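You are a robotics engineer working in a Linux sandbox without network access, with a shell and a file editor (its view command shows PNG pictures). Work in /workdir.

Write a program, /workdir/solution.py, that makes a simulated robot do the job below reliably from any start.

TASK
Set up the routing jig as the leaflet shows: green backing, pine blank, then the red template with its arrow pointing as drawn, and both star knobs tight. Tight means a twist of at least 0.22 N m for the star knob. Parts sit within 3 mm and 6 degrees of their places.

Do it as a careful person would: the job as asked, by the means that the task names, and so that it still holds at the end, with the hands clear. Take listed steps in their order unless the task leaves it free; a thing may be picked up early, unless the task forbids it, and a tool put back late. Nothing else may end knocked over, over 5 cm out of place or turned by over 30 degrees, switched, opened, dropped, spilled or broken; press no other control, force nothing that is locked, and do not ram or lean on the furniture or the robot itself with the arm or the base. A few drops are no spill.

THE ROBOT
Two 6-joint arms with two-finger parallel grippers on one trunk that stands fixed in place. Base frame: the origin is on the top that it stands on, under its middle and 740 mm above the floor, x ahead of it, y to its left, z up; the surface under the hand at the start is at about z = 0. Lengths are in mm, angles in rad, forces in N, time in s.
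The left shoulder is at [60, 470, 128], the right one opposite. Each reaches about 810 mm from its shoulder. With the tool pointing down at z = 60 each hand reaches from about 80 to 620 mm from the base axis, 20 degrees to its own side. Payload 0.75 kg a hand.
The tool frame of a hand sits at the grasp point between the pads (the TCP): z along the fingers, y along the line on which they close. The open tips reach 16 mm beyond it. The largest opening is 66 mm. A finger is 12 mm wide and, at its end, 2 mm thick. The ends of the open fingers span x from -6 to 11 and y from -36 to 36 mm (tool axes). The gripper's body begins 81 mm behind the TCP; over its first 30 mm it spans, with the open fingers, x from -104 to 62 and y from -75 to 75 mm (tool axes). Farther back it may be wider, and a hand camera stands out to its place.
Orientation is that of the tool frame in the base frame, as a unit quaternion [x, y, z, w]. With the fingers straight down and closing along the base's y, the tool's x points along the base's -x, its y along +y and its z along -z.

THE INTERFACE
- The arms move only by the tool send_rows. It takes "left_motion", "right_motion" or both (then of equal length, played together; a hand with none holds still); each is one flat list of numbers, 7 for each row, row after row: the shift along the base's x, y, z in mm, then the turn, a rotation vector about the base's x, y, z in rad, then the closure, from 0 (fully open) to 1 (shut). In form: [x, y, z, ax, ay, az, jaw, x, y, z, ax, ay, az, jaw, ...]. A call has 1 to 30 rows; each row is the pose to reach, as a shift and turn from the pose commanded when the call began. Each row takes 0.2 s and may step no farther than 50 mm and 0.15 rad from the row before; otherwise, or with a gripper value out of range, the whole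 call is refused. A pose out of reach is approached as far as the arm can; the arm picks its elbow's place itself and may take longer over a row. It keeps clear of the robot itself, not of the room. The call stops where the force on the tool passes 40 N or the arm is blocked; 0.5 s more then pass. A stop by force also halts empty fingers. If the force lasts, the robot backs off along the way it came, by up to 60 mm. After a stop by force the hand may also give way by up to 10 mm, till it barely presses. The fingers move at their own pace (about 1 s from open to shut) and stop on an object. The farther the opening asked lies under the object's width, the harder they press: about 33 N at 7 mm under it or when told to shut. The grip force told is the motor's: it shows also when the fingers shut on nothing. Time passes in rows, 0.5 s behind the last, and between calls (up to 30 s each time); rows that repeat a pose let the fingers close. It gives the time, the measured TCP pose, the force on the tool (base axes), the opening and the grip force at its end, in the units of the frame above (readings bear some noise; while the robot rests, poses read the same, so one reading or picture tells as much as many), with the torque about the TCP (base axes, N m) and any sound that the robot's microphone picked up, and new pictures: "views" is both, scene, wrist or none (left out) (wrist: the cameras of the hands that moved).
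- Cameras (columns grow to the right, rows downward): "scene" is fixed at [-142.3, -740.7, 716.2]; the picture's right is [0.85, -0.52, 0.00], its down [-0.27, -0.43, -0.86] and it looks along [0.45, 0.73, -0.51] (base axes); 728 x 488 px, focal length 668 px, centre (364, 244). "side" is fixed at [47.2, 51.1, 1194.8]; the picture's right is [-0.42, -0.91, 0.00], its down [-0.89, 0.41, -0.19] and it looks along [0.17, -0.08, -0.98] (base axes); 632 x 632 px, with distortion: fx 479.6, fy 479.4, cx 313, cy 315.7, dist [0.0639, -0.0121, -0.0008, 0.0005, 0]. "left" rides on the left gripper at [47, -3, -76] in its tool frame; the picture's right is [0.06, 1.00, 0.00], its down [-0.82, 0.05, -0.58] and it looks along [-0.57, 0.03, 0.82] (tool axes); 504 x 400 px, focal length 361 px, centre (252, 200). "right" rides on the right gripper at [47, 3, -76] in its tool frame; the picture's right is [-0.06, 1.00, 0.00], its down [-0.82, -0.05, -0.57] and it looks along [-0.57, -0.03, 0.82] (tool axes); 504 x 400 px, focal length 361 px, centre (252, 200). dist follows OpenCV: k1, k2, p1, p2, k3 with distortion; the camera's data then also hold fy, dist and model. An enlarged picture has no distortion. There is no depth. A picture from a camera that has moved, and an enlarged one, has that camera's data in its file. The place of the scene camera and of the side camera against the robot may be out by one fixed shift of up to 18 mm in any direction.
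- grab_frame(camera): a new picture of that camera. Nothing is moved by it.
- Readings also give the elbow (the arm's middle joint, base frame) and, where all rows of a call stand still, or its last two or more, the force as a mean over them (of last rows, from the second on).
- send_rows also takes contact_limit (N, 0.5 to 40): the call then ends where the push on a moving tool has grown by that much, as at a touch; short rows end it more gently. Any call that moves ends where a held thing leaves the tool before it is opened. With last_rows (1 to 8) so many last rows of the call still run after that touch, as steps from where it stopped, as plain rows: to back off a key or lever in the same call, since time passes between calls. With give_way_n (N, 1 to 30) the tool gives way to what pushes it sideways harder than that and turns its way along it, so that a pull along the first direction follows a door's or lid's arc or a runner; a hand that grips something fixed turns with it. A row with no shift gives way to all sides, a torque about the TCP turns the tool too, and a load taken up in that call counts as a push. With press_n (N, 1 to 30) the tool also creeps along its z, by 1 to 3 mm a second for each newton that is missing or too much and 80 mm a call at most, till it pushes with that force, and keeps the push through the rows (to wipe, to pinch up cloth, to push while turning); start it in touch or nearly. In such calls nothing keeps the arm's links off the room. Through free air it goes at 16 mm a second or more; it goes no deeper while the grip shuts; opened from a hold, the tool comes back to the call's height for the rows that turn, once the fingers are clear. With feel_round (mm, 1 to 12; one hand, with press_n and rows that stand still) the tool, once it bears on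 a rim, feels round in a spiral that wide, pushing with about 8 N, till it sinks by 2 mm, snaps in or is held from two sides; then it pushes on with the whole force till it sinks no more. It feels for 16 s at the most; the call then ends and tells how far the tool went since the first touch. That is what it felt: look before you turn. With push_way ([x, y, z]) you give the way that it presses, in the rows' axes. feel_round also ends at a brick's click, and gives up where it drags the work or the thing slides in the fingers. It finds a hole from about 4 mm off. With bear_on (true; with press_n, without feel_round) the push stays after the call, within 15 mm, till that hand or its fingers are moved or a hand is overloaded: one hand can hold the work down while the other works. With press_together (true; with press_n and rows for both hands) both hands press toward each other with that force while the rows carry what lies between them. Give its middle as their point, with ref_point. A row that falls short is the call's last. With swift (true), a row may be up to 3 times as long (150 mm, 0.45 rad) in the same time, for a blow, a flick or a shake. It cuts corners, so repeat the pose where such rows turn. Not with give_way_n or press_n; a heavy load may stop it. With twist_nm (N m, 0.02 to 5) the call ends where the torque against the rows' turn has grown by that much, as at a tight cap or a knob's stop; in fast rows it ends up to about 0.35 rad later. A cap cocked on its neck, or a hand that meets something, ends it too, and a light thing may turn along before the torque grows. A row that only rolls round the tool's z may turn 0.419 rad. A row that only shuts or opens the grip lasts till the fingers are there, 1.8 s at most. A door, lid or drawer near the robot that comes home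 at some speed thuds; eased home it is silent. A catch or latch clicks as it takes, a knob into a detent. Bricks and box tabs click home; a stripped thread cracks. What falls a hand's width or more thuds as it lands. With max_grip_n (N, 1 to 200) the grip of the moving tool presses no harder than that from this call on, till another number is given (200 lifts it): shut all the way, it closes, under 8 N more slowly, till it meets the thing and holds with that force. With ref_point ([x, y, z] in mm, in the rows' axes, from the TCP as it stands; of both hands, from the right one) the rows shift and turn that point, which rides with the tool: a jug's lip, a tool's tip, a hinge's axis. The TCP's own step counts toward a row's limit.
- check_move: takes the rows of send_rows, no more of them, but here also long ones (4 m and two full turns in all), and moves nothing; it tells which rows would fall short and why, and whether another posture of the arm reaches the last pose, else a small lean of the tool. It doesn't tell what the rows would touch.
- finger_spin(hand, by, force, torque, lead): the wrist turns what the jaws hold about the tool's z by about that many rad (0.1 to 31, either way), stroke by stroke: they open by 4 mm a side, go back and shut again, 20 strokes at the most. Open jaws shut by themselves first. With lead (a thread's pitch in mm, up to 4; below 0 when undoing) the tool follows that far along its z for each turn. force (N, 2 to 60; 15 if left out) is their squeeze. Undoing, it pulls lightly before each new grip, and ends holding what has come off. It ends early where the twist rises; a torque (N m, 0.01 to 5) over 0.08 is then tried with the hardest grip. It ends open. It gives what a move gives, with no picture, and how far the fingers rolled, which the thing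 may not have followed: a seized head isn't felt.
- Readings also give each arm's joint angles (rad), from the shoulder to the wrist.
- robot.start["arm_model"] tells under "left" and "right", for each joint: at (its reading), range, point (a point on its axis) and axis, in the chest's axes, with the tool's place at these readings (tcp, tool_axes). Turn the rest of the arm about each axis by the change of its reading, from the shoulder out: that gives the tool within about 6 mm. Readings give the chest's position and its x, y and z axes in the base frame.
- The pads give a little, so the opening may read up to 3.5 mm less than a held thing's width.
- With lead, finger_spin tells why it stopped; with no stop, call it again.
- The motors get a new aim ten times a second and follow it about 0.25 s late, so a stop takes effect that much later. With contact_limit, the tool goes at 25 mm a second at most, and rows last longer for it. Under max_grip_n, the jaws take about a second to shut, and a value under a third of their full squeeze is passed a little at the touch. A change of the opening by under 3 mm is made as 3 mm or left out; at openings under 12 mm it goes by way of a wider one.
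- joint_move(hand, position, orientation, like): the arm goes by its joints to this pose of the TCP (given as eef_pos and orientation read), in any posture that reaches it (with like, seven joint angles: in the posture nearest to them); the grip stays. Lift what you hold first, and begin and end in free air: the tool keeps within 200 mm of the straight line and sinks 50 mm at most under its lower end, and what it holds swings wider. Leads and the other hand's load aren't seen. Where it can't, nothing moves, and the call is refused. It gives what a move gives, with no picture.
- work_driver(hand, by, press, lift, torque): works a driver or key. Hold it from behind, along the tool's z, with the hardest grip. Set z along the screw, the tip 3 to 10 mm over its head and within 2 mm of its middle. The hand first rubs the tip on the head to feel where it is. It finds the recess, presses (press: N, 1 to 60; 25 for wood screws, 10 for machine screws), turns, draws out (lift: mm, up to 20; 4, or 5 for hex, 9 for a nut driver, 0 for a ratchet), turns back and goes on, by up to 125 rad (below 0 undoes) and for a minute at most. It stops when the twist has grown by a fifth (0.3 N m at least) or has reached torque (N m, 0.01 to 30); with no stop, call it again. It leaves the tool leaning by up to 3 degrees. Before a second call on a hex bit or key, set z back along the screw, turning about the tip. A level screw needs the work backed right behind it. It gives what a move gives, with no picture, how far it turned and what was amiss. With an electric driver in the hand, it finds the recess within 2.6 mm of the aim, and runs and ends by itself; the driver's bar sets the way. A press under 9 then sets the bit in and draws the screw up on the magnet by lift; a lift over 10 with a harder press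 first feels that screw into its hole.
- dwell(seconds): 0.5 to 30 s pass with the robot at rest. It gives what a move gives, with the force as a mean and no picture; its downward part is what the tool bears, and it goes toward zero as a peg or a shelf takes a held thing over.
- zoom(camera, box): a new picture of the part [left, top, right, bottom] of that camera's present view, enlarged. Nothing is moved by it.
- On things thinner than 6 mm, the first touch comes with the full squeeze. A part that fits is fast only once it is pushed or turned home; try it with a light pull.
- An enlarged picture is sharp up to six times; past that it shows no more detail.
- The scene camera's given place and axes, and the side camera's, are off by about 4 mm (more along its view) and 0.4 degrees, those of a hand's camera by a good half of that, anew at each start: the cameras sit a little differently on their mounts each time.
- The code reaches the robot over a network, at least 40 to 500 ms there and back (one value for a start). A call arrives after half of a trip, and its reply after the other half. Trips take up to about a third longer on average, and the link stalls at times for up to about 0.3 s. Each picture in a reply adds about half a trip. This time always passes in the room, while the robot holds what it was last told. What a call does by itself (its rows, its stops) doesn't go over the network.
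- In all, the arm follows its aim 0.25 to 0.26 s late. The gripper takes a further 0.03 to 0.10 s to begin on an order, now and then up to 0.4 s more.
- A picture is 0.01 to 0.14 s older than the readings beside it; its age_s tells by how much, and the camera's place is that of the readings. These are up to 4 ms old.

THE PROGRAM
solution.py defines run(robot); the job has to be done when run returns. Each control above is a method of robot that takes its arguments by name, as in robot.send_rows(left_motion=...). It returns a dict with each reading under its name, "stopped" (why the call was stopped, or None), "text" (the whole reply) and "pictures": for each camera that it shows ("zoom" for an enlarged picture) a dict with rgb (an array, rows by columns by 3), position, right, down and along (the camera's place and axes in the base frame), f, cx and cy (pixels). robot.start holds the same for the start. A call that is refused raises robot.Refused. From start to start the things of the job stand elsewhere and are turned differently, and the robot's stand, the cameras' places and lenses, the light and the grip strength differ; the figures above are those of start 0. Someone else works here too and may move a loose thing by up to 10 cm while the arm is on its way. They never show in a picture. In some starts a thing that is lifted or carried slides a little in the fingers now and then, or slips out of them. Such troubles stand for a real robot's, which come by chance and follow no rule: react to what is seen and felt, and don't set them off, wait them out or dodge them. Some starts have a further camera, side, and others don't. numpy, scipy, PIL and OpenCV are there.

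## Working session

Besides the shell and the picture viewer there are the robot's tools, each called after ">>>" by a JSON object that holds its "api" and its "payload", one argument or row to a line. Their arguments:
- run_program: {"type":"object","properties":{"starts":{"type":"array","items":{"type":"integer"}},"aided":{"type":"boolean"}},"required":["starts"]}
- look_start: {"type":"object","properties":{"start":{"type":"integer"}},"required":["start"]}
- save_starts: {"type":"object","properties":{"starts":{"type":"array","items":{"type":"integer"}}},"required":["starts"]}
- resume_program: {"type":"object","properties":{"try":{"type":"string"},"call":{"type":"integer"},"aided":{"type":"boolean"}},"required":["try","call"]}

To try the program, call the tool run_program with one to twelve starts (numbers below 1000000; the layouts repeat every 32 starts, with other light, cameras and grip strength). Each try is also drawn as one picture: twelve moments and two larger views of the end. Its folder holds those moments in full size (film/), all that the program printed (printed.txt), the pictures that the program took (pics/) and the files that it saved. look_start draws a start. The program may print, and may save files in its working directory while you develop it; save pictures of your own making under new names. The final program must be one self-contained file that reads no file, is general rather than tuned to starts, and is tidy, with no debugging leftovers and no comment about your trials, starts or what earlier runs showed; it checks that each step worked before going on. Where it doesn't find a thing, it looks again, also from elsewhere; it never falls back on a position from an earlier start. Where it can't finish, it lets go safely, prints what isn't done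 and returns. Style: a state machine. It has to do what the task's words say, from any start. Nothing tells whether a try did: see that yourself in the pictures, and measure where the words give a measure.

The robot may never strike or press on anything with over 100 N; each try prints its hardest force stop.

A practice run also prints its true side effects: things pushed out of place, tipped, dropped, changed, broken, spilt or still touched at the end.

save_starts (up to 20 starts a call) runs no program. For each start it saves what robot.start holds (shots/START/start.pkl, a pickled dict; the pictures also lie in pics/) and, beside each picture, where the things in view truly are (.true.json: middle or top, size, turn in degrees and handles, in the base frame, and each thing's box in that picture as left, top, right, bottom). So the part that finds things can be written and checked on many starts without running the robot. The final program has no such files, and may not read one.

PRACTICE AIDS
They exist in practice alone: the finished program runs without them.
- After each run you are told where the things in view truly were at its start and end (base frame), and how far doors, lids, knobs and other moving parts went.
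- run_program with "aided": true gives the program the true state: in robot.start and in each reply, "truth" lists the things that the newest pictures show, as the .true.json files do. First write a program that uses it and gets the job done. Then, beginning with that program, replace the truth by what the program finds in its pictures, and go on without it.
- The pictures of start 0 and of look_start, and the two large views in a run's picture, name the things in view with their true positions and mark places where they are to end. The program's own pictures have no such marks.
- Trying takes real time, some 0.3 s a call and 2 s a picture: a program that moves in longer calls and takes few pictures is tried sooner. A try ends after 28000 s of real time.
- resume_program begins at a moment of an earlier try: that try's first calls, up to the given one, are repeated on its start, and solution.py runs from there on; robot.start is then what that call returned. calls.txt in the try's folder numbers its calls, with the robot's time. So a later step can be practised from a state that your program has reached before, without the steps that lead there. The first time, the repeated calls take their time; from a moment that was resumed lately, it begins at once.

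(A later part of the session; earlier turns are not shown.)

```bash
cd /workdir; cat src/70_job.py
```

```text
# ----------------------------------------------------------------------------
# The job, as a state machine.
# ----------------------------------------------------------------------------

class Step:
    """One part's place on the base, and four heights over it: where the part hangs clear, where it
    enters its close fit, where it surely is inside that fit, and where the fingers let it go."""

    def __init__(self, name, kind, goal, heights):
        self.name, self.kind, self.goal = name, kind, goal
        self.hover, self.entry, self.inside, self.release = heights
        self.thing = None       # the part, once it is in the jig to stay
        self.done = False


PEG_DEPTH = 14.0


def leaflet_steps():
    """The leaflet's steps in their order. The template's arrow points right when the fence is at the back."""
    right = rot_z(-math.pi / 2)
    sides = ("left", "right")
    return ([Step("fence", FENCE, pose([38.4, 0, 24], right), (26, 11, 4, 0.5))]
            + [Step(side + " peg", PEG, pose([*hole, 40 - PEG_DEPTH]), (27, PEG_DEPTH, 8, 0.5))
               for side, hole in zip(sides, PEG_HOLES)]
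            + [Step("backing", BACKING, pose([-0.4, 0, 12], right), (66, 28, 25, 21.5)),
               Step("blank", BLANK, pose([-0.4, 0, 31], right), (54, 16, 8, 4)),
               Step("template", TEMPLATE, pose([0, 0, 39], right), (38, 26, 10, 1.5))]
            + [Step(side + " collar", COLLAR, pose([*stud, 49]), (30, 18, 11, 1)) for side, stud in zip(sides, STUDS)]
            + [Step(side + " knob", KNOB, pose([*stud, 73]), (20, 10, 8.4, 7)) for side, stud in zip(sides, STUDS)])


# Poses for the first look round: the TCP, then yaw, pitch and roll in degrees.
SURVEY = {
    "left": [((260, 300, 300), -20, 0, 0), ((380, 470, 300), 150, 25, 0), ((330, 260, 230), 80, 5, 0),
             ((300, 330, 220), -100, 0, 0), ((400, 330, 290), -170, 20, 0), ((190, 190, 310), -170, 20, 0),
             ((260, 110, 290), -100, 5, 0)],
    "right": [((400, -130, 280), -110, 25, 0), ((230, -20, 230), 10, 0, 20), ((230, -130, 270), 60, 0, 0),
              ((300, -30, 220), 115, -10, 0), ((380, -70, 240), 170, 10, 0)]}
# Poses over the base, in its frame, from which the left arm is calibrated where it has to be exact.
CLOSE_LOOKS = [((38, 0, 85), 180), ((-35, 45, 85), -90), ((0, 80, 115), 0), ((0, -80, 95), 90)]
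PARKED = {"left": pose([300, 450, 290], tool_axes(0)), "right": pose([290, -370, 310], tool_axes(0))}
PARTS = (TEMPLATE, BACKING, BLANK, FENCE, PEG, COLLAR, KNOB)
FLOORS = (0, 19, 38, 57)    # the heights at which a stray part may have come to rest
SLIDE_IN = (BACKING, BLANK)     # these go down between the fence and the pegs, with no hole to find
DRIFT = 1.5         # how far a hand that presses down drifts away from its shoulder
STROKE = 5.75       # rad: the wrist's range of roll
TWIST = 0.38        # N m beyond the wrist's own friction: well over what counts as tight
PATIENCE = 16       # so many troubles are worked round before the job is given up

State = enum.Enum("State", "SURVEY CHOOSE SEARCH APPROACH DRAG GRASP CARRY INSERT TIGHTEN STOW SET_DOWN "
                           "CHECK RECOVER FINISH END")


class Job:
    def __init__(self, robot):
        self.robot = robot
        self.arms = self.left, self.right = Arm(robot, "left"), Arm(robot, "right")
        self.steps = leaflet_steps()
        self.calibration = self.bench = self.step = self.plan = None
        self.held = None        # the pose of the held thing in the tool's frame
        self.missing = None     # a thing that is not where it was thought to be
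        self.working = None     # the arm that is not parked
        self.troubles = 0

    def run(self, state=State.SURVEY):
        while state is not State.END:
            note("STATE", state.name, self.step and self.step.name, "t", max(self.left.reply["time"], self.right.reply["time"]))
            snapshot(self, state)
            try:
                state = getattr(self, state.name.lower())()
            except Stopped as stop:
                print("Stopped:", stop)
                note("STOPPED", stop)
                self.troubles += 1
                state = State.RECOVER if self.troubles < 2 * PATIENCE else State.FINISH

    # --- Moving and looking

    def go(self, arm, tool, opening=None):
        """Bring a hand to a pose through the air, with the other arm out of the way."""
        if self.working not in (None, arm):
            self.park()
        self.working = arm
        load = None if self.held is None else apply(self.held, self.plan.thing.kind.points)
        solids = self.bench.solids(*([] if load is None else [self.plan.thing]))
        arm.travel(route(arm, tool, solids, max(arm.width, opening or 0), load), opening)

    def park(self):
        self.go(self.working, PARKED[self.working.side], FULL_OPENING)
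        self.working = None

    def align(self, arm, tool, points, within, deep=3.0, tries=8):
        """Go to a pose, again and again, till the points lie close enough to their places."""
        for count in range(tries):
            ease = 1 + count / tries
            if arm.miss(tool, points) < within * ease and abs(arm.tool[2, 3] - tool[2, 3]) < deep * ease:
                break
            arm.line(tool, 12)
            if np.linalg.norm(arm.force) > 20:
                raise Stopped("something holds the hand back")
        note("align", count, np.round(arm.tool[:3, 3] - tool[:3, 3], 2), round(arm.miss(tool, points), 2), np.round(arm.force))

    def look(self, arm, tag=""):
        self.robot.tag = tag
        return View(arm, arm.picture(), arm.q, arm.width)

    def look_at(self, point, distance, heading=None):
        """A list with one view of a point, or none if no hand gets one."""
        for arm in sorted(self.arms, key=lambda arm: np.linalg.norm(point - arm.chain.shoulder) - 150 * (arm is self.working)):
            tool = viewpoint(arm, point, distance, self.bench.solids(), heading)
            if tool is not None:
                self.go(arm, tool, FULL_OPENING)
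                return [self.look(arm, "at")]
        return []

    def look_round(self, point, distance, count):
        """Views of a point from several sides."""
        views = self.look_at(point, distance)
        first = yaw_of(views[0].tool) + math.pi if views else 0.0
        for turn in range(1, count):
            views += self.look_at(point, distance, first + turn * 2 * math.pi / count)
        return views

    def tour(self, arm):
        """Take pictures from all of an arm's survey poses, and learn its camera from them."""
        shots = []
        for place, *angles in SURVEY[arm.side]:
            tool = pose(place, tool_axes(*np.radians(angles)))
            if arm.joints_for(tool, 0.0) is None:
                continue
            if self.bench:
                self.go(arm, tool, FULL_OPENING)
            else:
                arm.travel([arm.joints_for(tool, 0.0)], FULL_OPENING)
            self.robot.tag = "view"
            shots.append((arm.picture(), arm.q))
        return learn_camera(arm, shots)

    # --- What is known of the things

    def loose(self, kind):
        return [thing for thing in self.bench.things if thing.kind is kind and thing.loose]

    def wanted(self, kind):
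        return sum(step.kind is kind and not step.thing for step in self.steps)

    def take_stock(self, kind, views, floors):
        """Note the loose things of a kind that the views show, in place of those thought to be there."""
        wanted = self.wanted(kind)
        fits = detect(kind, views, self.bench.solids(fixed_only=True), floors, floors is FLOORS)[:wanted] if wanted and views else []
        found = [Thing(kind, level(kind, fit.pose)) for fit in fits]
        for old in self.loose(kind):
            self.bench.things.remove(old)
            if len(found) < wanted and all(np.linalg.norm(old.middle - new.middle) > 15 for new in found):
                found.append(old)
        self.bench.things += found
        note("stock", kind.name, [(np.round(t.middle, 1), round(lean_of(t.pose) * 57.3)) for t in found], [(round(f.support, 2), round(f.merit)) for f in fits])

    def add_fixture(self, kind, place):
        self.bench.things.append(Thing(kind, place, loose=False))

    def give_up_for_lost(self):
        self.missing = self.plan.thing
        self.bench.things.remove(self.missing)
        self.troubles += 1
        return State.SEARCH

    def holding(self):
        return self.plan.grasp.width - 5 < self.plan.arm.width < self.plan.grasp.width + 3

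    def measure_held(self, doubt=0.25, tag=""):
        """Find how the thing sits in the fingers, which fix its middle plane: as before, or slid."""
        if not self.holding():
            raise Stopped(f"the {self.plan.thing.kind.name} has left the fingers")
        kind, view = self.plan.thing.kind, self.look(self.plan.arm, tag)
        carry = carried(inverse(self.held) @ pose(PAD))
        spin = 6 if kind is KNOB else 0.7
        spreads = [spread_of(doubt, 0.3, doubt, 0.3, doubt, spin * doubt + 0.1), spread_of(3, 0.5, 2.5, 1, 4, spin),
                   spread_of(8, 0.7, 5, 4, 12, spin)]
        best = None
        for spread in spreads:
            fit = Fit(kind, view.tool @ self.held, carry @ spread @ carry.T, [view], tries=60, widest=50)
            note("held", np.round(six_of(inverse(view.tool) @ fit.pose @ inverse(self.held)) * [1, 1, 1, 57.3, 57.3, 57.3], 2),
                 "s%.2f n%.2f m%.1f" % (fit.support, fit.seen, fit.merit), "w", view.arm.width)
            if best is None or fit.merit > best.merit + 1.5:
                best = fit
        keep(view, kind, best.pose)
        if best.support > 0.5:
            self.held = inverse(view.tool) @ best.pose

    def tool_for(self, target):
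        """The tool's pose that brings the held thing to a target; a round thing may have any spin."""
        if self.plan.thing.kind.round:
            spin = (target @ self.plan.grasp.tool)[:3, :3] @ self.held[:3, :3]
            axis = np.cross(spin[:, 2], target[:3, 2])
            target = pose(target[:3, 3], rot_of(unit(axis) * math.asin(min(np.linalg.norm(axis), 1))) @ spin)
        return target @ inverse(self.held)

    def in_place(self, views, slack):
        """Whether the views show the present step's part in its place. Taller parts may hide its edges."""
        kind, goal = self.step.kind, self.calibration.base @ self.step.goal
        taller = [apply(step.thing.pose, hull) for step in self.steps
                  if step.done and step.goal[2, 3] > self.step.goal[2, 3] + 3 for hull in step.kind.hulls]
        spins = (0, 20, 40) if kind is KNOB else (0,)
        fit = max((Fit(kind, goal @ pose(rotation=rot_z(rad(spin))), spread_of(1, 1, 4, 2, 2, 4 * len(spins) - 3),
                       views, taller, tries=60) for spin in spins), key=lambda fit: fit.merit)
        note("placed", self.step.name, np.round(apply(inverse(goal) @ fit.pose, kind.middle) - kind.middle, 2), "%.1f deg s%.2f n%.2f" % (lean_of(inverse(goal) @ fit.pose) * 57.3, fit.support, fit.seen))
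        keep(views[-1], kind, fit.pose)
        return fit.support > 0.55 - slack / 20 and self.at_goal(fit.pose, slack)

    def at_goal(self, place, slack):
        """Whether a measured pose is the present step's goal, with some slack for the doubt in the measurement."""
        kind, back = self.step.kind, inverse(self.calibration.base @ self.step.goal)
        shift = apply(back @ place, kind.middle) - kind.middle
        turn = lean_of(place) if kind.round else min(np.linalg.norm(vector_of((back @ like)[:3, :3]))
                                                     for like in alike(kind, place))
        return np.hypot(*shift[:2]) < 2.8 + slack / 2 and abs(shift[2]) < 3 + slack and turn < rad(6 + slack)

    def tick_off(self, thing):
        thing.pose, thing.loose = self.calibration.base @ self.step.goal, False
        self.step.thing, self.step.done = thing, True
        return State.CHOOSE

    # --- The states

    def survey(self):
        """Raise both hands, look round, calibrate on the base, and find all parts."""
        self.bench = None
        for arm in (self.right, self.left):
            self.working, tool, shoulder = arm, arm.tool, arm.chain.shoulder
            out = (tool[:3, 3] - shoulder) * [1, 1, 0]
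            up = pose(shoulder * [1, 1, 0] + out * min(1, 400 / np.linalg.norm(out)) + UP * 300, tool[:3, :3])
            stops = [arm.joints_for(stop, 0.0) for stop in (up, PARKED[arm.side])]
            arm.travel([q for q in stops if q is not None], FULL_OPENING)
            arm.learn_play()
        views = self.tour(self.left)
        self.calibration = Calibration(self.arms, rough_base(views)[1])
        self.calibration.learn(views)
        if len(self.calibration.sightings) < 2:
            raise Stopped("the base is not to be seen")
        self.bench = Bench(self.calibration)
        self.add_fixture(LEAFLET, find_leaflet(self.calibration.base, views).pose)
        for place, yaw in CLOSE_LOOKS:
            tool = self.calibration.base @ pose(place, tool_axes(rad(yaw)))
            q = self.left.joints_for(tool)
            if q is not None and min(clearances(self.left, q, FULL_OPENING, self.bench.solids())) > 5:
                self.go(self.left, tool)
                views.append(self.look(self.left, "low"))
        self.calibration.learn(views)
        more = self.tour(self.right)
        self.calibration.learn(more)
        views += more
        self.bench.things[0].pose = find_leaflet(self.calibration.base, views).pose
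        for fit in detect(HOLDER, views, self.bench.solids(), [0])[:1]:
            self.add_fixture(HOLDER, level(HOLDER, fit.pose))
        for kind in PARTS:
            self.take_stock(kind, views, [REST.height if kind is TEMPLATE else 0])
        for thing in self.loose(TEMPLATE):
            self.add_fixture(REST, raised(thing.pose, -TEMPLATE.height))
        note("calib", np.round(self.calibration.base[:2, 3], 1), len(self.calibration.sightings), self.left.play * 1e3, self.right.play * 1e3, self.left.offset, self.right.offset)
        return State.CHOOSE

    def choose(self):
        """Plan the first step that is still to do."""
        self.step = next((step for step in self.steps if not step.done), None)
        if self.step is None or self.troubles > PATIENCE:
            return State.FINISH
        if self.step.thing:
            return State.APPROACH
        things = self.loose(self.step.kind)
        for thing in things:
            if self.step.kind is not KNOB and self.at_goal(thing.pose, 2):
                return self.tick_off(thing)
        planners = [Planner(self.bench, thing, self.step) for thing in things]
        plans = [planner.plan() for planner in planners]
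        if not any(plans):
            plans = [planner.make_room() for planner in planners]
        if not any(plans):
            self.troubles += 3
            return State.SEARCH
        self.plan = min(filter(None, plans), key=lambda plan: plan.cost)
        self.plan.thing.pose = self.plan.seen_as
        note("plan", self.plan.arm.side, round(self.plan.cost, 2), self.plan.installs, np.round(self.plan.seen_as[:3, 3]),
             np.round(self.plan.grasp.tool[:3, 3], 1), np.round(self.plan.target[:3, 3]))
        return State.APPROACH

    def search(self):
        """Look for a part: first round where it was last, then all over the bench."""
        missing, self.missing = self.missing, None
        kind = missing.kind if missing else self.step.kind
        if missing:
            known = len(self.loose(kind))
            self.take_stock(kind, self.look_round(missing.middle * [1, 1, 0], 310, 2), FLOORS)
            if len(self.loose(kind)) > known:
                return State.CHOOSE
        views = []
        for column, x in enumerate((170, 340, 510)):
            for y in range(-140, 600, 175)[::(-1) ** column]:
                views += self.look_at(np.array([x, y, 0.0]), 340, 2.4 * self.troubles)
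        for other in PARTS:
            self.take_stock(other, views, FLOORS if other is kind else [REST.height if other is TEMPLATE else 0])
        return State.CHOOSE

    def approach(self):
        """Hover over the part and measure it from near by."""
        plan, kind = self.plan, self.plan.thing.kind
        self.go(plan.arm, plan.thing.pose @ plan.grasp.entry @ pose(-UP * APPROACH), FULL_OPENING)
        view, resting = self.look(plan.arm, "near"), lean_of(plan.thing.pose) < 0.01
        depth, tilt = (0.8, 0.7) if resting and plan.thing.middle[2] < 21 else (2, 2.5)
        fit = Fit(kind, plan.thing.pose, spread_of(2, 2, depth, tilt, tilt, 12 if kind is KNOB else 2), [view], tries=40)
        note("near", np.round(six_of(inverse(plan.thing.pose) @ fit.pose) * [1, 1, 1, 57.3, 57.3, 57.3], 2), "s%.2f n%.2f" % (fit.support, fit.seen))
        keep(view, kind, fit.pose)
        if fit.support > 0.5:
            plan.thing.pose = level(kind, fit.pose) if kind.round and resting else fit.pose
        elif not self.step.thing:
            return self.give_up_for_lost()
        return State.TIGHTEN if self.step.thing else State.DRAG if plan.drags else State.GRASP

    def drag(self):
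        """Press the fingertips on the part and draw it to where it can be taken."""
        plan, arm = self.plan, self.plan.arm
        tool, shift = plan.thing.pose @ plan.grasp.tool, (plan.target - plan.seen_as)[:3, 3]
        arm.line(raised(tool, 5), 12, opening=plan.grasp.opening)
        self.align(arm, raised(tool, 1), [PAD], 2, 1.5, 3)
        before = arm.tool
        arm.wipe(shift, 5)
        moved = (arm.tool - before)[:3, 3] * [1, 1, 0]
        note("dragged", shift, moved, arm.force)
        arm.line(raised(arm.tool, APPROACH), 12)
        plan.thing.pose = shifted(plan.thing.pose, moved)
        return self.give_up_for_lost()

    def grasp(self):
        """Lower the fingers round the part, shut them and lift it."""
        plan, arm = self.plan, self.plan.arm
        tool = plan.thing.pose @ plan.grasp.entry
        depth = max(16 - apply(inverse(plan.grasp.entry), plan.thing.kind.hulls[0])[:, 2].min(), 0)
        ready = tool @ pose(-UP * min(depth + 5, 25))
        arm.line(ready, 12, opening=plan.grasp.opening)
        self.align(arm, ready, [PAD], 1.2, 4, 3)
        self.align(arm, tool, [PAD], 1.0, 1.4, 5)
        arm.grip(0)
        note("shut", arm.width, np.round(six_of(inverse(tool) @ arm.tool) * [1, 1, 1, 57.3, 57.3, 57.3], 2))
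        if not self.holding():
            raise Stopped(f"the fingers did not shut on the {plan.thing.kind.name}")
        self.held = pose((inverse(arm.tool) @ tool)[:3, 3] * [1, 0, 1]) @ inverse(plan.grasp.tool)
        arm.line(raised(arm.tool, 16), 6, rest=0, relax=False)
        arm.line(raised(tool, 40))
        self.measure_held(0.6, "lifted")
        return State.CARRY

    def carry(self):
        """Bring the part over its target."""
        plan = self.plan
        self.go(plan.arm, self.tool_for(raised(plan.target, self.step.hover if plan.installs else 25)))
        return State.INSERT if plan.installs else State.SET_DOWN

    def insert(self):
        """Line the part up with its place and bring it in; if it will not go, try again a little to the side."""
        plan, arm, step, kind = self.plan, self.left, self.step, self.step.kind
        out = unit((plan.target[:3, 3] - arm.chain.shoulder) * [1, 1, 0])
        for attempt, aside in enumerate((0, -1.5, 1.5, 0)):
            if kind is KNOB:
                arm.roll(arm.roll_left - STROKE, 0)
                plan.target = pose(plan.target[:3, 3], rot_z(yaw_of(arm.tool @ inverse(plan.grasp.tool))))
            self.measure_held(tag="hover")
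            tool = self.tool_for(plan.target)
            if kind not in SLIDE_IN:
                tool = shifted(tool, np.cross(UP, out) * aside - out * (0.5 if kind is KNOB else DRIFT))
            ends = apply(self.held, [[x * kind.size[0] * (not kind.round), 0, -kind.height] for x in (-0.4, 0.4)])
            if step.hover - step.entry > 25:
                self.align(arm, raised(tool, step.hover - 6), ends, 0.9)
            self.align(arm, raised(tool, step.entry + 3), ends, 0.45)
            if kind is KNOB and self.start_thread(tool, attempt):
                plan.thing.pose, plan.thing.loose, step.thing = arm.tool @ self.held, False, plan.thing
                self.held = None
                return State.TIGHTEN
            if kind is not KNOB and self.seat(tool, attempt):
                self.let_go(step.hover - step.release + 15)
                return State.CHECK
            arm.line(raised(arm.tool, step.hover - (arm.tool - tool)[2, 3]))
        self.troubles += 2
        return State.STOW

    def lower(self, tool, height):
        """Push down to a height over a pose, and tell how high over that pose the hand has come to rest."""
        self.left.line(raised(tool, height), 3, pressing=True)
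        note("down", height, np.round(self.left.tool[:3, 3] - tool[:3, 3], 2), np.round(self.left.force))
        return (self.left.tool - tool)[2, 3]

    def seat(self, tool, attempt):
        """Lower the held part into its fit, feeling for the way if need be. Tell whether it went in."""
        arm, step = self.left, self.step
        halfway = max(step.release, step.entry - 8)
        if step.kind not in SLIDE_IN or self.lower(tool, halfway) > halfway + 3:
            arm.feel(4 + attempt, 8)
        if step.kind in SLIDE_IN and step.release + 2 < (arm.tool - tool)[2, 3] < step.entry - 4:
            self.lower(tool, step.release)
        self.measure_held(tag="down")
        off = inverse(self.plan.target) @ arm.tool @ self.held
        note("reached", np.round(six_of(off) * [1, 1, 1, 57.3, 57.3, 57.3], 2), np.round(arm.force))
        return off[2, 3] < step.inside

    def start_thread(self, tool, attempt):
        """Press the knob on its stud and turn it once. Tell by a light pull whether the thread has taken."""
        arm, step = self.left, self.step
        if attempt or self.lower(tool, step.entry - 8) > step.inside:
            arm.feel(4, 7)
        arm.roll(arm.roll_left, 0)
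        pressed = arm.tool
        for lift in (2, 5, 8, 11, 14):
            arm.line(raised(pressed, lift), 3, pressing=True)
            note("pull", np.round(pressed[:3, 3] - tool[:3, 3], 2), np.round(arm.tool[:3, 3] - pressed[:3, 3], 2), np.round(arm.force))
            if (arm.tool - pressed)[2, 3] > 3:
                return False
            if arm.force[2] < -7:
                break
        arm.line(pressed, 3, pressing=True)
        return self.holding()

    def tighten(self):
        """Turn the knob down stroke by stroke; where it resists, twist on in small steps till it is tight."""
        arm, knob, grasp = self.left, self.plan.thing, self.plan.grasp
        place, flat = raised(self.plan.target, 2.5)[:3, 3], math.pi / 3
        idle, most = [], 0.0

        def spun_like_hand():
            return pose(place, rot_z(yaw_of(arm.tool @ inverse(grasp.tool))))

        arm.grip(grasp.opening)
        self.align(arm, raised(spun_like_hand() @ grasp.tool, max(arm.tool[2, 3] - place[2] - 4, 0)), [PAD], 2, 3, 3)
        for _ in range(16):
            askew = wrap(yaw_of(spun_like_hand()) - yaw_of(knob.pose), flat)
            arm.roll(askew - (STROKE - arm.roll_left + askew) // flat * flat, grasp.opening)
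            self.align(arm, spun_like_hand() @ grasp.tool, [PAD], 1.8, 2.5, 3)
            resisted = arm.roll(arm.roll_left, 0, twist_nm=0.15)
            if arm.width < grasp.width - 5:
                self.step.thing = None
                self.let_go(APPROACH)
                return self.give_up_for_lost()
            if resisted:
                for _ in range(int(min(arm.roll_left, 1.3) / 0.12)):
                    arm.roll(0.12, 0, 0.06)
                    most = max(most, arm.twist - np.median(idle or [0.1]))
                    note("twist", arm.twist, arm.width, most)
                    if most > TWIST:
                        break
            else:
                idle.append(arm.twist)
            note("stroke", round(arm.q[5], 2), arm.twist, arm.width, np.round(arm.tool[:3, 3] - place, 1), np.round(arm.force))
            knob.pose = spun_like_hand()
            if most > TWIST:
                break
        if most < 0.75 * TWIST:
            self.troubles += PATIENCE // 2
            raise Stopped(f"the {self.step.name} does not get tight")
        self.let_go(40)
        return State.CHECK

    def let_go(self, height):
        arm = self.plan.arm
        if self.held is not None:
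            self.plan.thing.pose, self.held = arm.tool @ self.held, None
        arm.grip(self.plan.grasp.opening)
        arm.line(arm.tool @ pose(-UP * height), 12)

    def stow(self):
        """Find a free spot for the held part, to take it afresh from there."""
        plan = Planner(self.bench, self.plan.thing, self.step).put_away(self.plan.arm, self.plan.grasp)
        if plan is None:
            return State.FINISH
        self.plan = plan
        return State.CARRY

    def set_down(self):
        """Stand the part on a free spot, to take it again with another grasp or the other hand."""
        plan, arm = self.plan, self.plan.arm
        self.measure_held(tag="hover")
        tool = self.tool_for(plan.target)
        self.align(arm, raised(tool, 5), [PAD], 3, 2.5, 3)
        for depth in (1.5, 4):
            if arm.tool[2, 3] > tool[2, 3] + 0.7 and arm.force[2] < 5:
                arm.line(raised(tool, -depth), 3)
        note("set", np.round(arm.tool[:3, 3] - tool[:3, 3], 2), np.round(arm.force))
        self.let_go(APPROACH)
        plan.thing.pose = level(plan.thing.kind, plan.thing.pose)
        return State.CHOOSE

    def check(self):
        """See that the part lies in its place; if in doubt, look from other sides as well."""
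        self.plan.thing.pose = self.plan.target
        self.left.grip(FULL_OPENING)
        views = [self.look(self.left, "placed")]
        if self.in_place(views, 0.5) or self.in_place(views + self.look_round(self.plan.thing.middle, 190, 2), 2):
            return self.tick_off(self.plan.thing)
        print(f"The {self.step.name} is not in its place.")
        return State.FINISH if self.step.thing else self.give_up_for_lost()

    def recover(self):
        """After a stop or a lost part: get clear, and take up the work where it stands."""
        arm = self.working
        if self.held is not None:
            arm.grip(0)
            if self.holding():
                arm.line(raised(arm.tool, 25))
                return State.STOW if self.plan.installs and self.troubles % 2 == 0 else State.CARRY
            self.plan.thing.pose, self.held = arm.tool @ self.held, None
            arm.line(raised(arm.tool, 30))
            self.robot.dwell(seconds=3)     # what has fallen may still roll
            over_place = np.linalg.norm((self.plan.thing.pose - self.plan.target)[:2, 3]) < 8
            return State.CHECK if self.plan.installs and over_place and self.step.kind is not KNOB else self.give_up_for_lost()
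        if arm and arm.tool[2, 3] < 160:
            arm.grip(max(arm.opening, self.plan.grasp.opening if self.plan else FULL_OPENING))
            arm.line(arm.tool @ pose(-UP * APPROACH))
        return State.CHOOSE if self.bench and self.step else State.SURVEY

    def finish(self):
        """Let go of what is still held, low over what is under it; bring the hand clear; tell what is not done."""
        try:
            if self.held is not None:
                self.working.touch_down()
                self.let_go(APPROACH)
            if self.working and self.bench:
                self.park()
        except Stopped as stop:
            print("Stopped:", stop)
        undone = [step.name for step in self.steps if not step.done]
        print("Not done: " + ", ".join(undone) if undone else "The jig is set up.")
        return State.END


def run(robot):
    Job(robot).run()
```

```bash
cd /workdir; cat src/60_plan.py
```

```text
# ----------------------------------------------------------------------------
# The bench as far as it is known, and ways to take and carry things across it.
# ----------------------------------------------------------------------------

# What stands round the base: the walls to its left and behind it, and the next job to its right.
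SURROUNDINGS = [block(2000, 200, -100, 900, 0, 504), block(200, 2400, -100, 900, 460, 0),
                block(112, 62, -18, 13, 20, -425), block(90, 20, -18, 110, 20, -428),
                block(135, 135, -18, 176, -10, -600), block(220, 560, -18, 250, 260, -750)]
BENCH_TOP = [block(3000, 3000, -200, 0)]
POST = [rod(54, 0, 45), rod(36, 0, 120), rod(28, 0, 600, -8)]
ARM_FOOT = [rod(106, 0, 14), rod(70, 0, 80), rod(58, 0, 165)]
PAD = np.array([3.3, 0, 11])        # the middle of the pads' grip, in the tool's frame
APPROACH = 50.0     # how far over a thing the hand stops to look


def finger_points():
    """Points on one shut finger and its carrier, each with the room that it needs."""
    rows = []
    for back in (0, 3, 6, 10, 14, 19, 25, 32, 40, 50, 62, 76):
        depth = min(back, 62)
        for x in np.linspace(-1.5 - 0.45 * depth, 8.3 + 0.2 * depth + 0.15 * max(depth - 25, 0), 3 + back // 20):
            rows += [(x, y, 16 - back, 0.7 + 0.06 * back) for y in (0.15 * max(back - 20, 0), 2.2 + 0.43 * depth)]
    return np.array(rows)


FINGER = finger_points()
HAND = np.array([(x, y, z, 6) for z, xs in ((-72, (-24, 0, 24)), (-84, (-37, 30)), (-100, (-37, 30)))
                 for x in xs for y in np.linspace(-77, 77, 9)]
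                + [(x, y, z, 6) for x, z in ((52, -73), (63, -85), (50, -94)) for y in (-10, 10)]
                + [(x, y, z, 8) for x, z in ((-60, -90), (-82, -81), (-104, -85), (-104, -110), (-90, -130))
                   for y in (-23, 0, 23)]
                + [(0, 0, z, 48) for z in (-140, -170, -200)], float)


class Thing:
    def __init__(self, kind, place, loose=True):
        self.kind, self.pose, self.loose = kind, place, loose

    @property
    def middle(self):
        return apply(self.pose, self.kind.middle)


def level(kind, place):
    """The pose of a thing, made exact where it plainly rests flat, its top up if it has two alike."""
    if place[2, 2] < -0.1 and kind not in (FENCE, KNOB):
        place = place @ pose(2 * kind.middle, rot_x(math.pi))
    if lean_of(place) < rad(2.5 if kind is FENCE else 6 if kind.round else 3):
        middle = apply(place, kind.middle)
        if abs(middle[2] - kind.height / 2) < 2.5:
            middle[2] = kind.height / 2
        return pose(middle - kind.middle, rot_z(yaw_of(place)))
    return place


def alike(kind, place, any_spin=False):
    """The poses in which a thing looks the same as in this one."""
    if not kind.round:
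        return [place] if kind is TEMPLATE else [place, place @ pose(rotation=rot_z(math.pi))]
    if lean_of(place) > rad(8) and kind is not KNOB:
        across = unit(np.cross(UP, place[:3, 2]))
        place = pose(place[:3, 3], np.c_[np.cross(across, place[:3, 2]), across, place[:3, 2]])
        ends = [place, place @ pose(2 * kind.middle, rot_y(math.pi))]
        return [end @ pose(rotation=rot_z(spin)) for end in ends for spin in (0, math.pi)]
    count = 24 if kind is not KNOB or (any_spin and lean_of(place) < rad(8)) else 6
    return [place @ pose(rotation=rot_z(spin)) for spin in np.arange(count) * 2 * math.pi / count]


class Grasp:
    """A way to hold a thing. Only some suit putting it in its place.

    tool is the tool's pose in the frame of the held thing. The fingers may come down rolled
    against the thing, at the pose entry; it rights itself between them as they shut.
    """

    def __init__(self, cost, point, axes, width, installs=False, pad=PAD, roll=0):
        rolled = axes @ rot_x(rad(roll))
        self.cost, self.width, self.installs = cost + 2 * bool(roll), width, installs and not roll
        self.tool, self.entry = (pose(np.array(point) - turn @ pad, turn) for turn in (axes, rolled))
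        self.opening = min(FULL_OPENING, width + 13 + abs(roll) / 2)


@functools.cache
def grasps_of(kind):
    """All ways to hold a kind of thing, the best first."""
    grasps = []
    if kind is KNOB:
        grasps += [Grasp(0, (0, 0, -9), tool_axes(0), 31, True, PAD * [0, 1, 1])]
        grasps += [Grasp(1 + abs(pitch) / 30, (0, 0, -7), tool_axes(0, rad(pitch)), 31, roll=roll)
                   for pitch in (0, 15, -15, 30, -30, 42, -42) for roll in (0, 12, -12)]
        # A fallen knob is taken by two lobes' tips or, if it lies on its face, by the hub.
        for pitch, way in itertools.product((32, 45, 58, 90, 122, 135, 148, 165, 180), (1, -1)):
            axes, cost = tool_axes(math.pi / 2, rad(pitch * way)), 3 + abs(abs(pitch - 90) - 45) / 30
            grasps.append(Grasp(cost, (0, 0, -7 if pitch <= 90 else -10), axes, 36))
            grasps += [Grasp(cost + 0.5, (0, 0, -22), axes, 2 * HUB_RADIUS)] * (pitch > 90)
    elif kind.round:
        depths = (12, 7) if kind is PEG else (3.5, 2.2)
        for pitch, deep, back in itertools.product((0, 10, -10, 20, -20, 30, -30, 40, -40, 50, -50, 60, -60), (0, 1), (0, 3.5)):
            if abs(pitch) > 30 or pitch == 0 or not back:
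                grasps.append(Grasp(abs(pitch) / 20 + deep / 2 + back / 4, (0, 0, -depths[deep]), tool_axes(0, rad(pitch)),
                                    kind.size[0], abs(pitch) <= 30, PAD + UP * back))
        grasps += [Grasp(4 + abs(pitch - 90) / 30, kind.middle, tool_axes(0, rad(pitch * way)), kind.size[0], pad=PAD + UP * 3)
                   for pitch in (75, 90, 105) for way in (1, -1)]
    else:
        depth, most_roll = {FENCE: (13, 12), BACKING: (2.8, 5), BLANK: (4.5, 6), TEMPLATE: (2.2, 4)}[kind]
        for yaw, along, pitch, roll in itertools.product((0, math.pi), (0, 18, -18, 36, -36, 54, -54),
                                                         (0, 15, -15, 30, -30, 42, -42), (0, most_roll, -most_roll)):
            # The camera has to see the thing's end.
            ahead = (kind.size[0] / 2 - along * math.cos(yaw))
            sees_end = ahead < {15: 76, 0: 112}.get(pitch, 200)
            grasps.append(Grasp(abs(along) / 20 + abs(pitch) / 12, (along, 0, -depth + abs(pitch) / 18),
                                tool_axes(yaw, rad(pitch)), kind.size[1],
                                sees_end and abs(along) < 40 and abs(pitch) < 20, roll=roll))
    if kind is FENCE:
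        grasps += [Grasp(1 + abs(along) / 20 + abs(pitch) / 40, (along, 0, -12),
                         rot_x(rad(rolled)) @ tool_axes(yaw, rad(pitch)), width, pad=PAD + UP)
                   for rolled, width in ((90, 24), (180, 20)) for yaw in (0, math.pi)
                   for along in (0, 20, -20, 38, -38) for pitch in (0, 20, -20, 40, -40, 50, -50)]
    body = Solids([(np.eye(4), kind.solids)])
    return sorted((grasp for grasp in grasps if (body.distance(apply(grasp.tool, HAND[:, :3])) > HAND[:, 3] + 3).all()),
                  key=lambda grasp: grasp.cost)


def touches_on(thing):
    """Ways to set both fingertips on top of a long thing, to drag it."""
    body = apply(thing.pose, thing.kind.hulls[0])
    top = pose([*body.mean(0)[:2], body[:, 2].max()], rot_z(yaw_of(thing.pose)))
    back = inverse(thing.pose) @ top
    return [Grasp(abs(pitch) / 20, back[:3, 3], back[:3, :3] @ tool_axes(rad(yaw), rad(pitch)), 27,
                  pad=np.array([3.4 - 4.9 * np.sign(pitch), 0, 16.1]))
            for pitch in (0, 15, -15, 30, -30) for yaw in (90, -90, 0, 180)[:2 if thing.kind is FENCE else 4]]


class Bench:
    """All that is known to stand on the bench."""

    def __init__(self, calibration):
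        self.calibration, self.things = calibration, []

    def solids(self, *without, fixed_only=False):
        base = self.calibration.base
        placed = [(np.eye(4), BENCH_TOP + POST), (base, BASE.solids + SURROUNDINGS)]
        placed += [(pose(arm.chain.shoulder * [1, 1, 0]), ARM_FOOT) for arm in self.calibration.arms]
        return Solids(placed + [(thing.pose, thing.kind.solids) for thing in self.things
                                if thing not in without and not (fixed_only and thing.loose)])


def clearances(arm, q, opening, solids, load=None):
    """The room left round the fingers, the rest of the arm, and a load given as points in the tool's frame."""
    true = q + arm.offset
    elbow, wrist, tool = arm.chain.links(true)
    fingers = FINGER[:, :3] + [0, opening / 2, 0]
    riding = [fingers, fingers * [1, -1, 1], HAND[:, :3]] + ([] if load is None else [load])
    upper = rot_z(arm.chain.sign * true[0]) @ rot_y(true[1])
    links = np.vstack([np.linspace(elbow, wrist, 7),
                       arm.chain.shoulder + np.array([[-22, 42, 305], [-22, -42, 305]]) @ upper.T])
    away = solids.distance(np.vstack([links, apply(tool, np.vstack(riding))]))
    on_links, on_fingers, on_hand, on_load = np.split(away, np.cumsum([len(links), 2 * len(FINGER), len(HAND)]))
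    return ((on_fingers - np.tile(FINGER[:, 3], 2)).min(),
            min((on_hand - HAND[:, 3]).min(), on_links[:7].min() - 50, on_links[7:].min() - 6),
            on_load.min(initial=1e3))


def strain(arm, tool, openings, solids, drop=None):
    """A cost for working at this pose, and for leaving it along the fingers; infinite if there is no room.

    With drop, the hand also has to come straight down to the pose by so much.
    """
    clear = [tool @ pose(-UP * APPROACH)] + ([raised(tool, drop)] if drop else [])
    q, *above = (arm.joints_for(stop) for stop in [tool] + clear)
    if q is None or abs(q[5]) > 2.85 or any(other is None or abs(q[5] - other[5]) > 1 for other in above):
        return math.inf
    fingers, rest = 1e3, 1e3
    for joints, opening in [(q, opening) for opening in openings] + [(other, FULL_OPENING) for other in above]:
        room = clearances(arm, joints, opening, solids)
        fingers, rest = min(fingers, room[0]), min(rest, room[1])
        if min(fingers, rest) < 0:
            return math.inf
    return (max(0, 1 - fingers / 5) ** 2 + 2 * max(0, 1 - rest / 20) ** 2 + 0.1 * abs(q[5])
            + 2 * max(0, 0.55 - (q[2] - arm.chain.crank)) + 3 * max(0, q[2] - 2.6))


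class Plan:
    """An arm takes a thing with a grasp and brings it to a target: its place in the jig, or a resting spot."""

    def __init__(self, cost, arm, thing, seen_as, grasp, target, installs=False, drags=False):
        self.cost, self.arm, self.thing, self.seen_as = cost, arm, thing, seen_as
        self.grasp, self.target, self.installs, self.drags = grasp, target, installs, drags


class Planner:
    """Plans for one thing, with all else standing where it is."""

    def __init__(self, bench, thing, step, *ignored):
        self.bench, self.thing, self.kind, self.step = bench, thing, thing.kind, step
        self.solids, self.grasps = bench.solids(thing, *ignored), grasps_of(thing.kind)
        self.left, self.right = bench.calibration.arms
        self.known = {}

    def best_of(self, arm, grasp, place, drop=None):
        """The cheapest of a pose's likenesses, as (cost, pose): to take the thing there, or to leave it after a drop."""
        key = (arm, grasp, place.tobytes(), drop)
            options = [(math.inf, place, None)]
            for like in alike(self.kind, place, any_spin=bool(drop)):
                tool = like @ (grasp.tool if drop else grasp.entry)
                if tool[2, 2] < -0.45 and abs(tool[2, 1]) < 0.55:
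                    options.append((strain(arm, tool, (grasp.opening, grasp.width), self.solids, drop), like, tool))
            options.sort(key=lambda option: option[0])
            self.known[key] = next((cost, like) for cost, like, tool in options
                                   if cost == math.inf or arm.may_go(tool, grasp.opening))

    def move(self, arm, start, target, installs=False):
        """The best plan that takes the thing from one pose to another with one grasp, or None."""
        best = None
        for grasp in self.grasps:
            if best and grasp.cost >= best.cost - 0.3:
                break
            if grasp.installs or not installs:
                taking, seen_as = self.best_of(arm, grasp, start)
                if taking < math.inf:
                    release = raised(target, self.step.release) if installs else target
                    leaving, left_as = self.best_of(arm, grasp, release, self.step.hover if installs else 40)
                    cost = grasp.cost + taking + leaving
                    if cost < (best.cost if best else math.inf):
                        best = Plan(cost, arm, self.thing, seen_as, grasp, target @ inverse(release) @ left_as, installs)
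        return best

    def install(self, start):
        return self.move(self.left, start, self.bench.calibration.base @ self.step.goal, True)

    def spots(self, arm, turn, count):
        """Roomy poses, in the given attitude, that this arm and the left one reach. A board may lie on the holder."""
        grid = np.stack(np.meshgrid(np.arange(130, 460, 20.0), np.arange(-110, 520, 20.0)), -1).reshape(-1, 2)
        away = np.array([np.linalg.norm(grid - one.chain.shoulder[:2], axis=1) for one in (arm, self.left)])
        ahead = np.abs(grid[:, 1] - self.left.chain.shoulder[1]) < 3.4 * (grid[:, 0] - self.left.chain.shoulder[0])
        usable = (away.max(0) < 575) & (away.min(0) > 260) & ahead
        grid, away = grid[usable], away.max(0)[usable]
        sides = self.solids.above_bench()
        room = sides.distance(np.c_[grid, np.full(len(grid), 6.0)])
        detour = np.linalg.norm(grid - self.thing.pose[:2, 3], axis=1)
        worth = np.minimum(room, 70) - 0.25 * np.maximum(away - 530, 0) - 0.03 * detour
        options = []
        yaws = [0] if self.kind.round and abs(turn[2, 2]) > 0.9 else np.radians(np.arange(0, 180, 30))
        if self.kind is KNOB:
            yaws = np.multiply(yaws, 2)
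        while len(options) < count and worth.max() > -20:
            i = np.argmax(worth)
            for yaw in yaws:
                place = self.kind.resting(rot_z(yaw) @ turn, grid[i])
                gap = sides.distance(apply(place, self.kind.points)).min()
                if gap > 10:
                    options.append((worth[i] + min(gap, 40), place))
            worth[np.linalg.norm(grid - grid[i], axis=1) < 35] = -math.inf
        spots = [place for _, place in sorted(options, key=lambda option: -option[0])]
        if self.kind in BOARDS:
            tops = [raised(thing.pose, self.kind.height) for thing in self.bench.things if thing.kind is HOLDER]
            spots += [top for top in tops if sides.distance(apply(raised(top, 4), self.kind.points)).min() > 3]
        return spots

    def by_way_of(self, start, turn, onward):
        """The best plan to a resting spot from which the function onward finds a further plan."""
        plans = []
        for arm in (self.left, self.right):
            if any(self.best_of(arm, grasp, start)[0] < math.inf for grasp in self.grasps):
                moves = (self.move(arm, start, spot) for spot in self.spots(arm, turn, 20))
                pairs = ((plan, onward(plan.target)) for plan in moves if plan)
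                for plan, further in itertools.islice((pair for pair in pairs if pair[1]), 3):
                    plan.cost += 5 + further.cost
                    plans.append(plan)
        return min(plans, key=lambda plan: plan.cost, default=None)

    def put_away(self, arm, grasp):
        """A plan that stands the thing, which is held with this grasp, on a free spot."""
        for spot in self.spots(arm, np.eye(3), 30):
            cost, left_as = self.best_of(arm, grasp, spot, 40)
            if cost < math.inf:
                return Plan(cost, arm, self.thing, self.thing.pose, grasp, left_as)
        return None

    def stand_up(self, start):
        """A plan that leads to the jig by way of a spot where the thing stands upright."""
        plan = self.by_way_of(start, np.eye(3), self.install)
        if plan is None and self.kind is FENCE and abs(start[2, 0]) < 0.7 and start[2, 2] < 0.7:
            # One grasp cannot roll the fence from its side on to its pins: it goes by way of its end.
            return self.by_way_of(start, rot_y(-math.pi / 2), self.stand_up)
        if plan is None and self.kind is KNOB and start[2, 2] < -0.5:
            return self.by_way_of(start, rot_x(math.pi / 2), self.stand_up)
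        return plan

    def onward(self, start):
        return self.install(start) or self.stand_up(start)

    def drag(self):
        """A plan that drags a long thing over the bench to where it can be taken."""
        start, sides = self.thing.pose, self.solids.above_bench()
        points = apply(raised(start, 3), self.kind.points)
        if self.kind.round or points[:, 2].max() > 30:
            return None
        least = min(sides.distance(points).min() - 0.5, 2)
        for length, heading in itertools.product((14, 28, 45, 80), np.radians(np.arange(0, 360, 45))):
            shift = rot_z(yaw_of(start) + heading)[:, 0] * length
            if min(sides.distance(points + shift * t).min() for t in np.linspace(0, 1, 8)) < least:
                continue
            for touch, arm in itertools.product(touches_on(self.thing), (self.left, self.right)):
                tools = (start @ touch.tool, shifted(start @ touch.tool, shift))
                if all(strain(arm, tool, [touch.opening], self.solids, APPROACH) < 2
                       and arm.may_go(tool, touch.opening) for tool in tools):
                    if self.onward(shifted(start, 0.7 * shift)):
                        return Plan(12, arm, self.thing, start, touch, shifted(start, shift), drags=True)
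                    break
        return None

    def plan(self):
        """The first move of the shortest way from the thing's pose to its place in the jig, or None."""
        start = self.thing.pose
        return self.onward(start) or self.drag() or self.by_way_of(start, attitude(start), self.stand_up)

    def make_room(self):
        """A plan that moves away a loose neighbour which is in the way, or None."""
        others = [other for other in self.bench.things if other.loose and other is not self.thing]
        for other in sorted(others, key=lambda other: np.linalg.norm(other.middle - self.thing.middle))[:4]:
            def frees(spot):
                moved = Bench(self.bench.calibration)
                moved.things = self.bench.things + [Thing(other.kind, spot)]
                return Planner(moved, self.thing, self.step, other).plan()

            if Planner(self.bench, self.thing, self.step, other).plan():
                plan = Planner(self.bench, other, None).by_way_of(other.pose, attitude(other.pose), frees)
                if plan:
                    return plan
        return None


def attitude(place):
    """How a thing rests, whatever its heading: upright, or on one of its sides."""
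    flat = 0 if abs(place[2, 0]) < 0.7 else 1
    return np.round(rot_z(flat * math.pi / 2 - math.atan2(place[1, flat], place[0, flat])) @ place[:3, :3])


def route(arm, goal, solids, opening, load=None):
    """The stops of a clear way through the air to a pose of the tool."""
    end = arm.joints_for(goal, 0.0)

    def room(q):
        return min(clearances(arm, q, opening, solids, load))

    def over(q, height, drawn_in):
        tool = arm.chain.forward(q + arm.offset)
        out = (tool[:3, 3] - arm.chain.shoulder) * [1, 1, 0]
        way = unit(out) * np.sign(380 - np.linalg.norm(out))
        for shift in range(drawn_in, 200, 20):
            stop = arm.joints_for(shifted(tool, way * shift + UP * max(height - tool[2, 3], 0)))
            if stop is not None and room(stop) > 5:
                return stop
        return q

    def least_room(stops):
        path = [q for a, b in zip([arm.q] + stops, stops) for q in arm.swing(a, b, 25.0)]
        ease = np.minimum(np.arange(1, len(path) + 1), np.arange(len(path))[::-1])
        return min(room(q) - min(22, min(ends) + 6 * steps) for q, steps in zip(path, ease))

    def ways():
        yield [end]
        for height, drawn_in in itertools.product((130, 170, 220, 280), (0, 60, 120)):
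            first, last = over(arm.q, height, drawn_in), over(end, height, drawn_in)
            yield from ([first, end], [last, end], [first, last, end])
        # If the hand has no room to turn on its way, it turns over the middle of the bench.
        roomy = arm.joints_for(pose([320, arm.chain.shoulder[1] * 0.6, 260], tool_axes(0)))
        for height in (130, 220):
            yield [over(arm.q, height, 0), np.r_[roomy[:5], arm.q[5]], np.r_[roomy[:5], end[5]], over(end, height, 0), end]

    ends, best = (room(arm.q) - 1, room(end) - 1), (-math.inf, None)
    for stops in ways():
        margin = least_room(stops)
        if margin > best[0] + 0.5:
            best = (margin, stops)
        if best[0] >= 0:
            break
    if best[0] < 0: note("route", round(best[0], 1), len(best[1]))
    return best[1]


def viewpoint(arm, point, distance, solids, heading=None):
    """A pose of the tool from which its camera sees a point between the fingertips, from about this far."""
    options = []
    for yaw, pitch, nearer in itertools.product(np.radians(np.arange(0, 360, 20)), (0, 12, 25), (1, 0.8, 0.65)):
        axes = tool_axes(yaw, rad(pitch))
        ray = axes @ arm.mount[:3, :3] @ unit([0, -0.2, 1])
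        tool = pose(point - ray * distance * nearer - axes @ arm.mount[:3, 3], axes)
        q = arm.joints_for(tool)
        if q is not None:
            turn = abs(q[5] - arm.q[5]) if heading is None else 3 * abs(wrap(yaw - heading))
            options.append((0.4 * turn + 4 * (1 - nearer) - pitch / 50, q, tool))
    for _, q, tool in sorted(options, key=lambda option: option[0]):
        if min(clearances(arm, q, FULL_OPENING, solids)) > 15 and not solids.hide((tool @ arm.mount)[:3, 3], point + UP * 25):
            return tool
    return None
```

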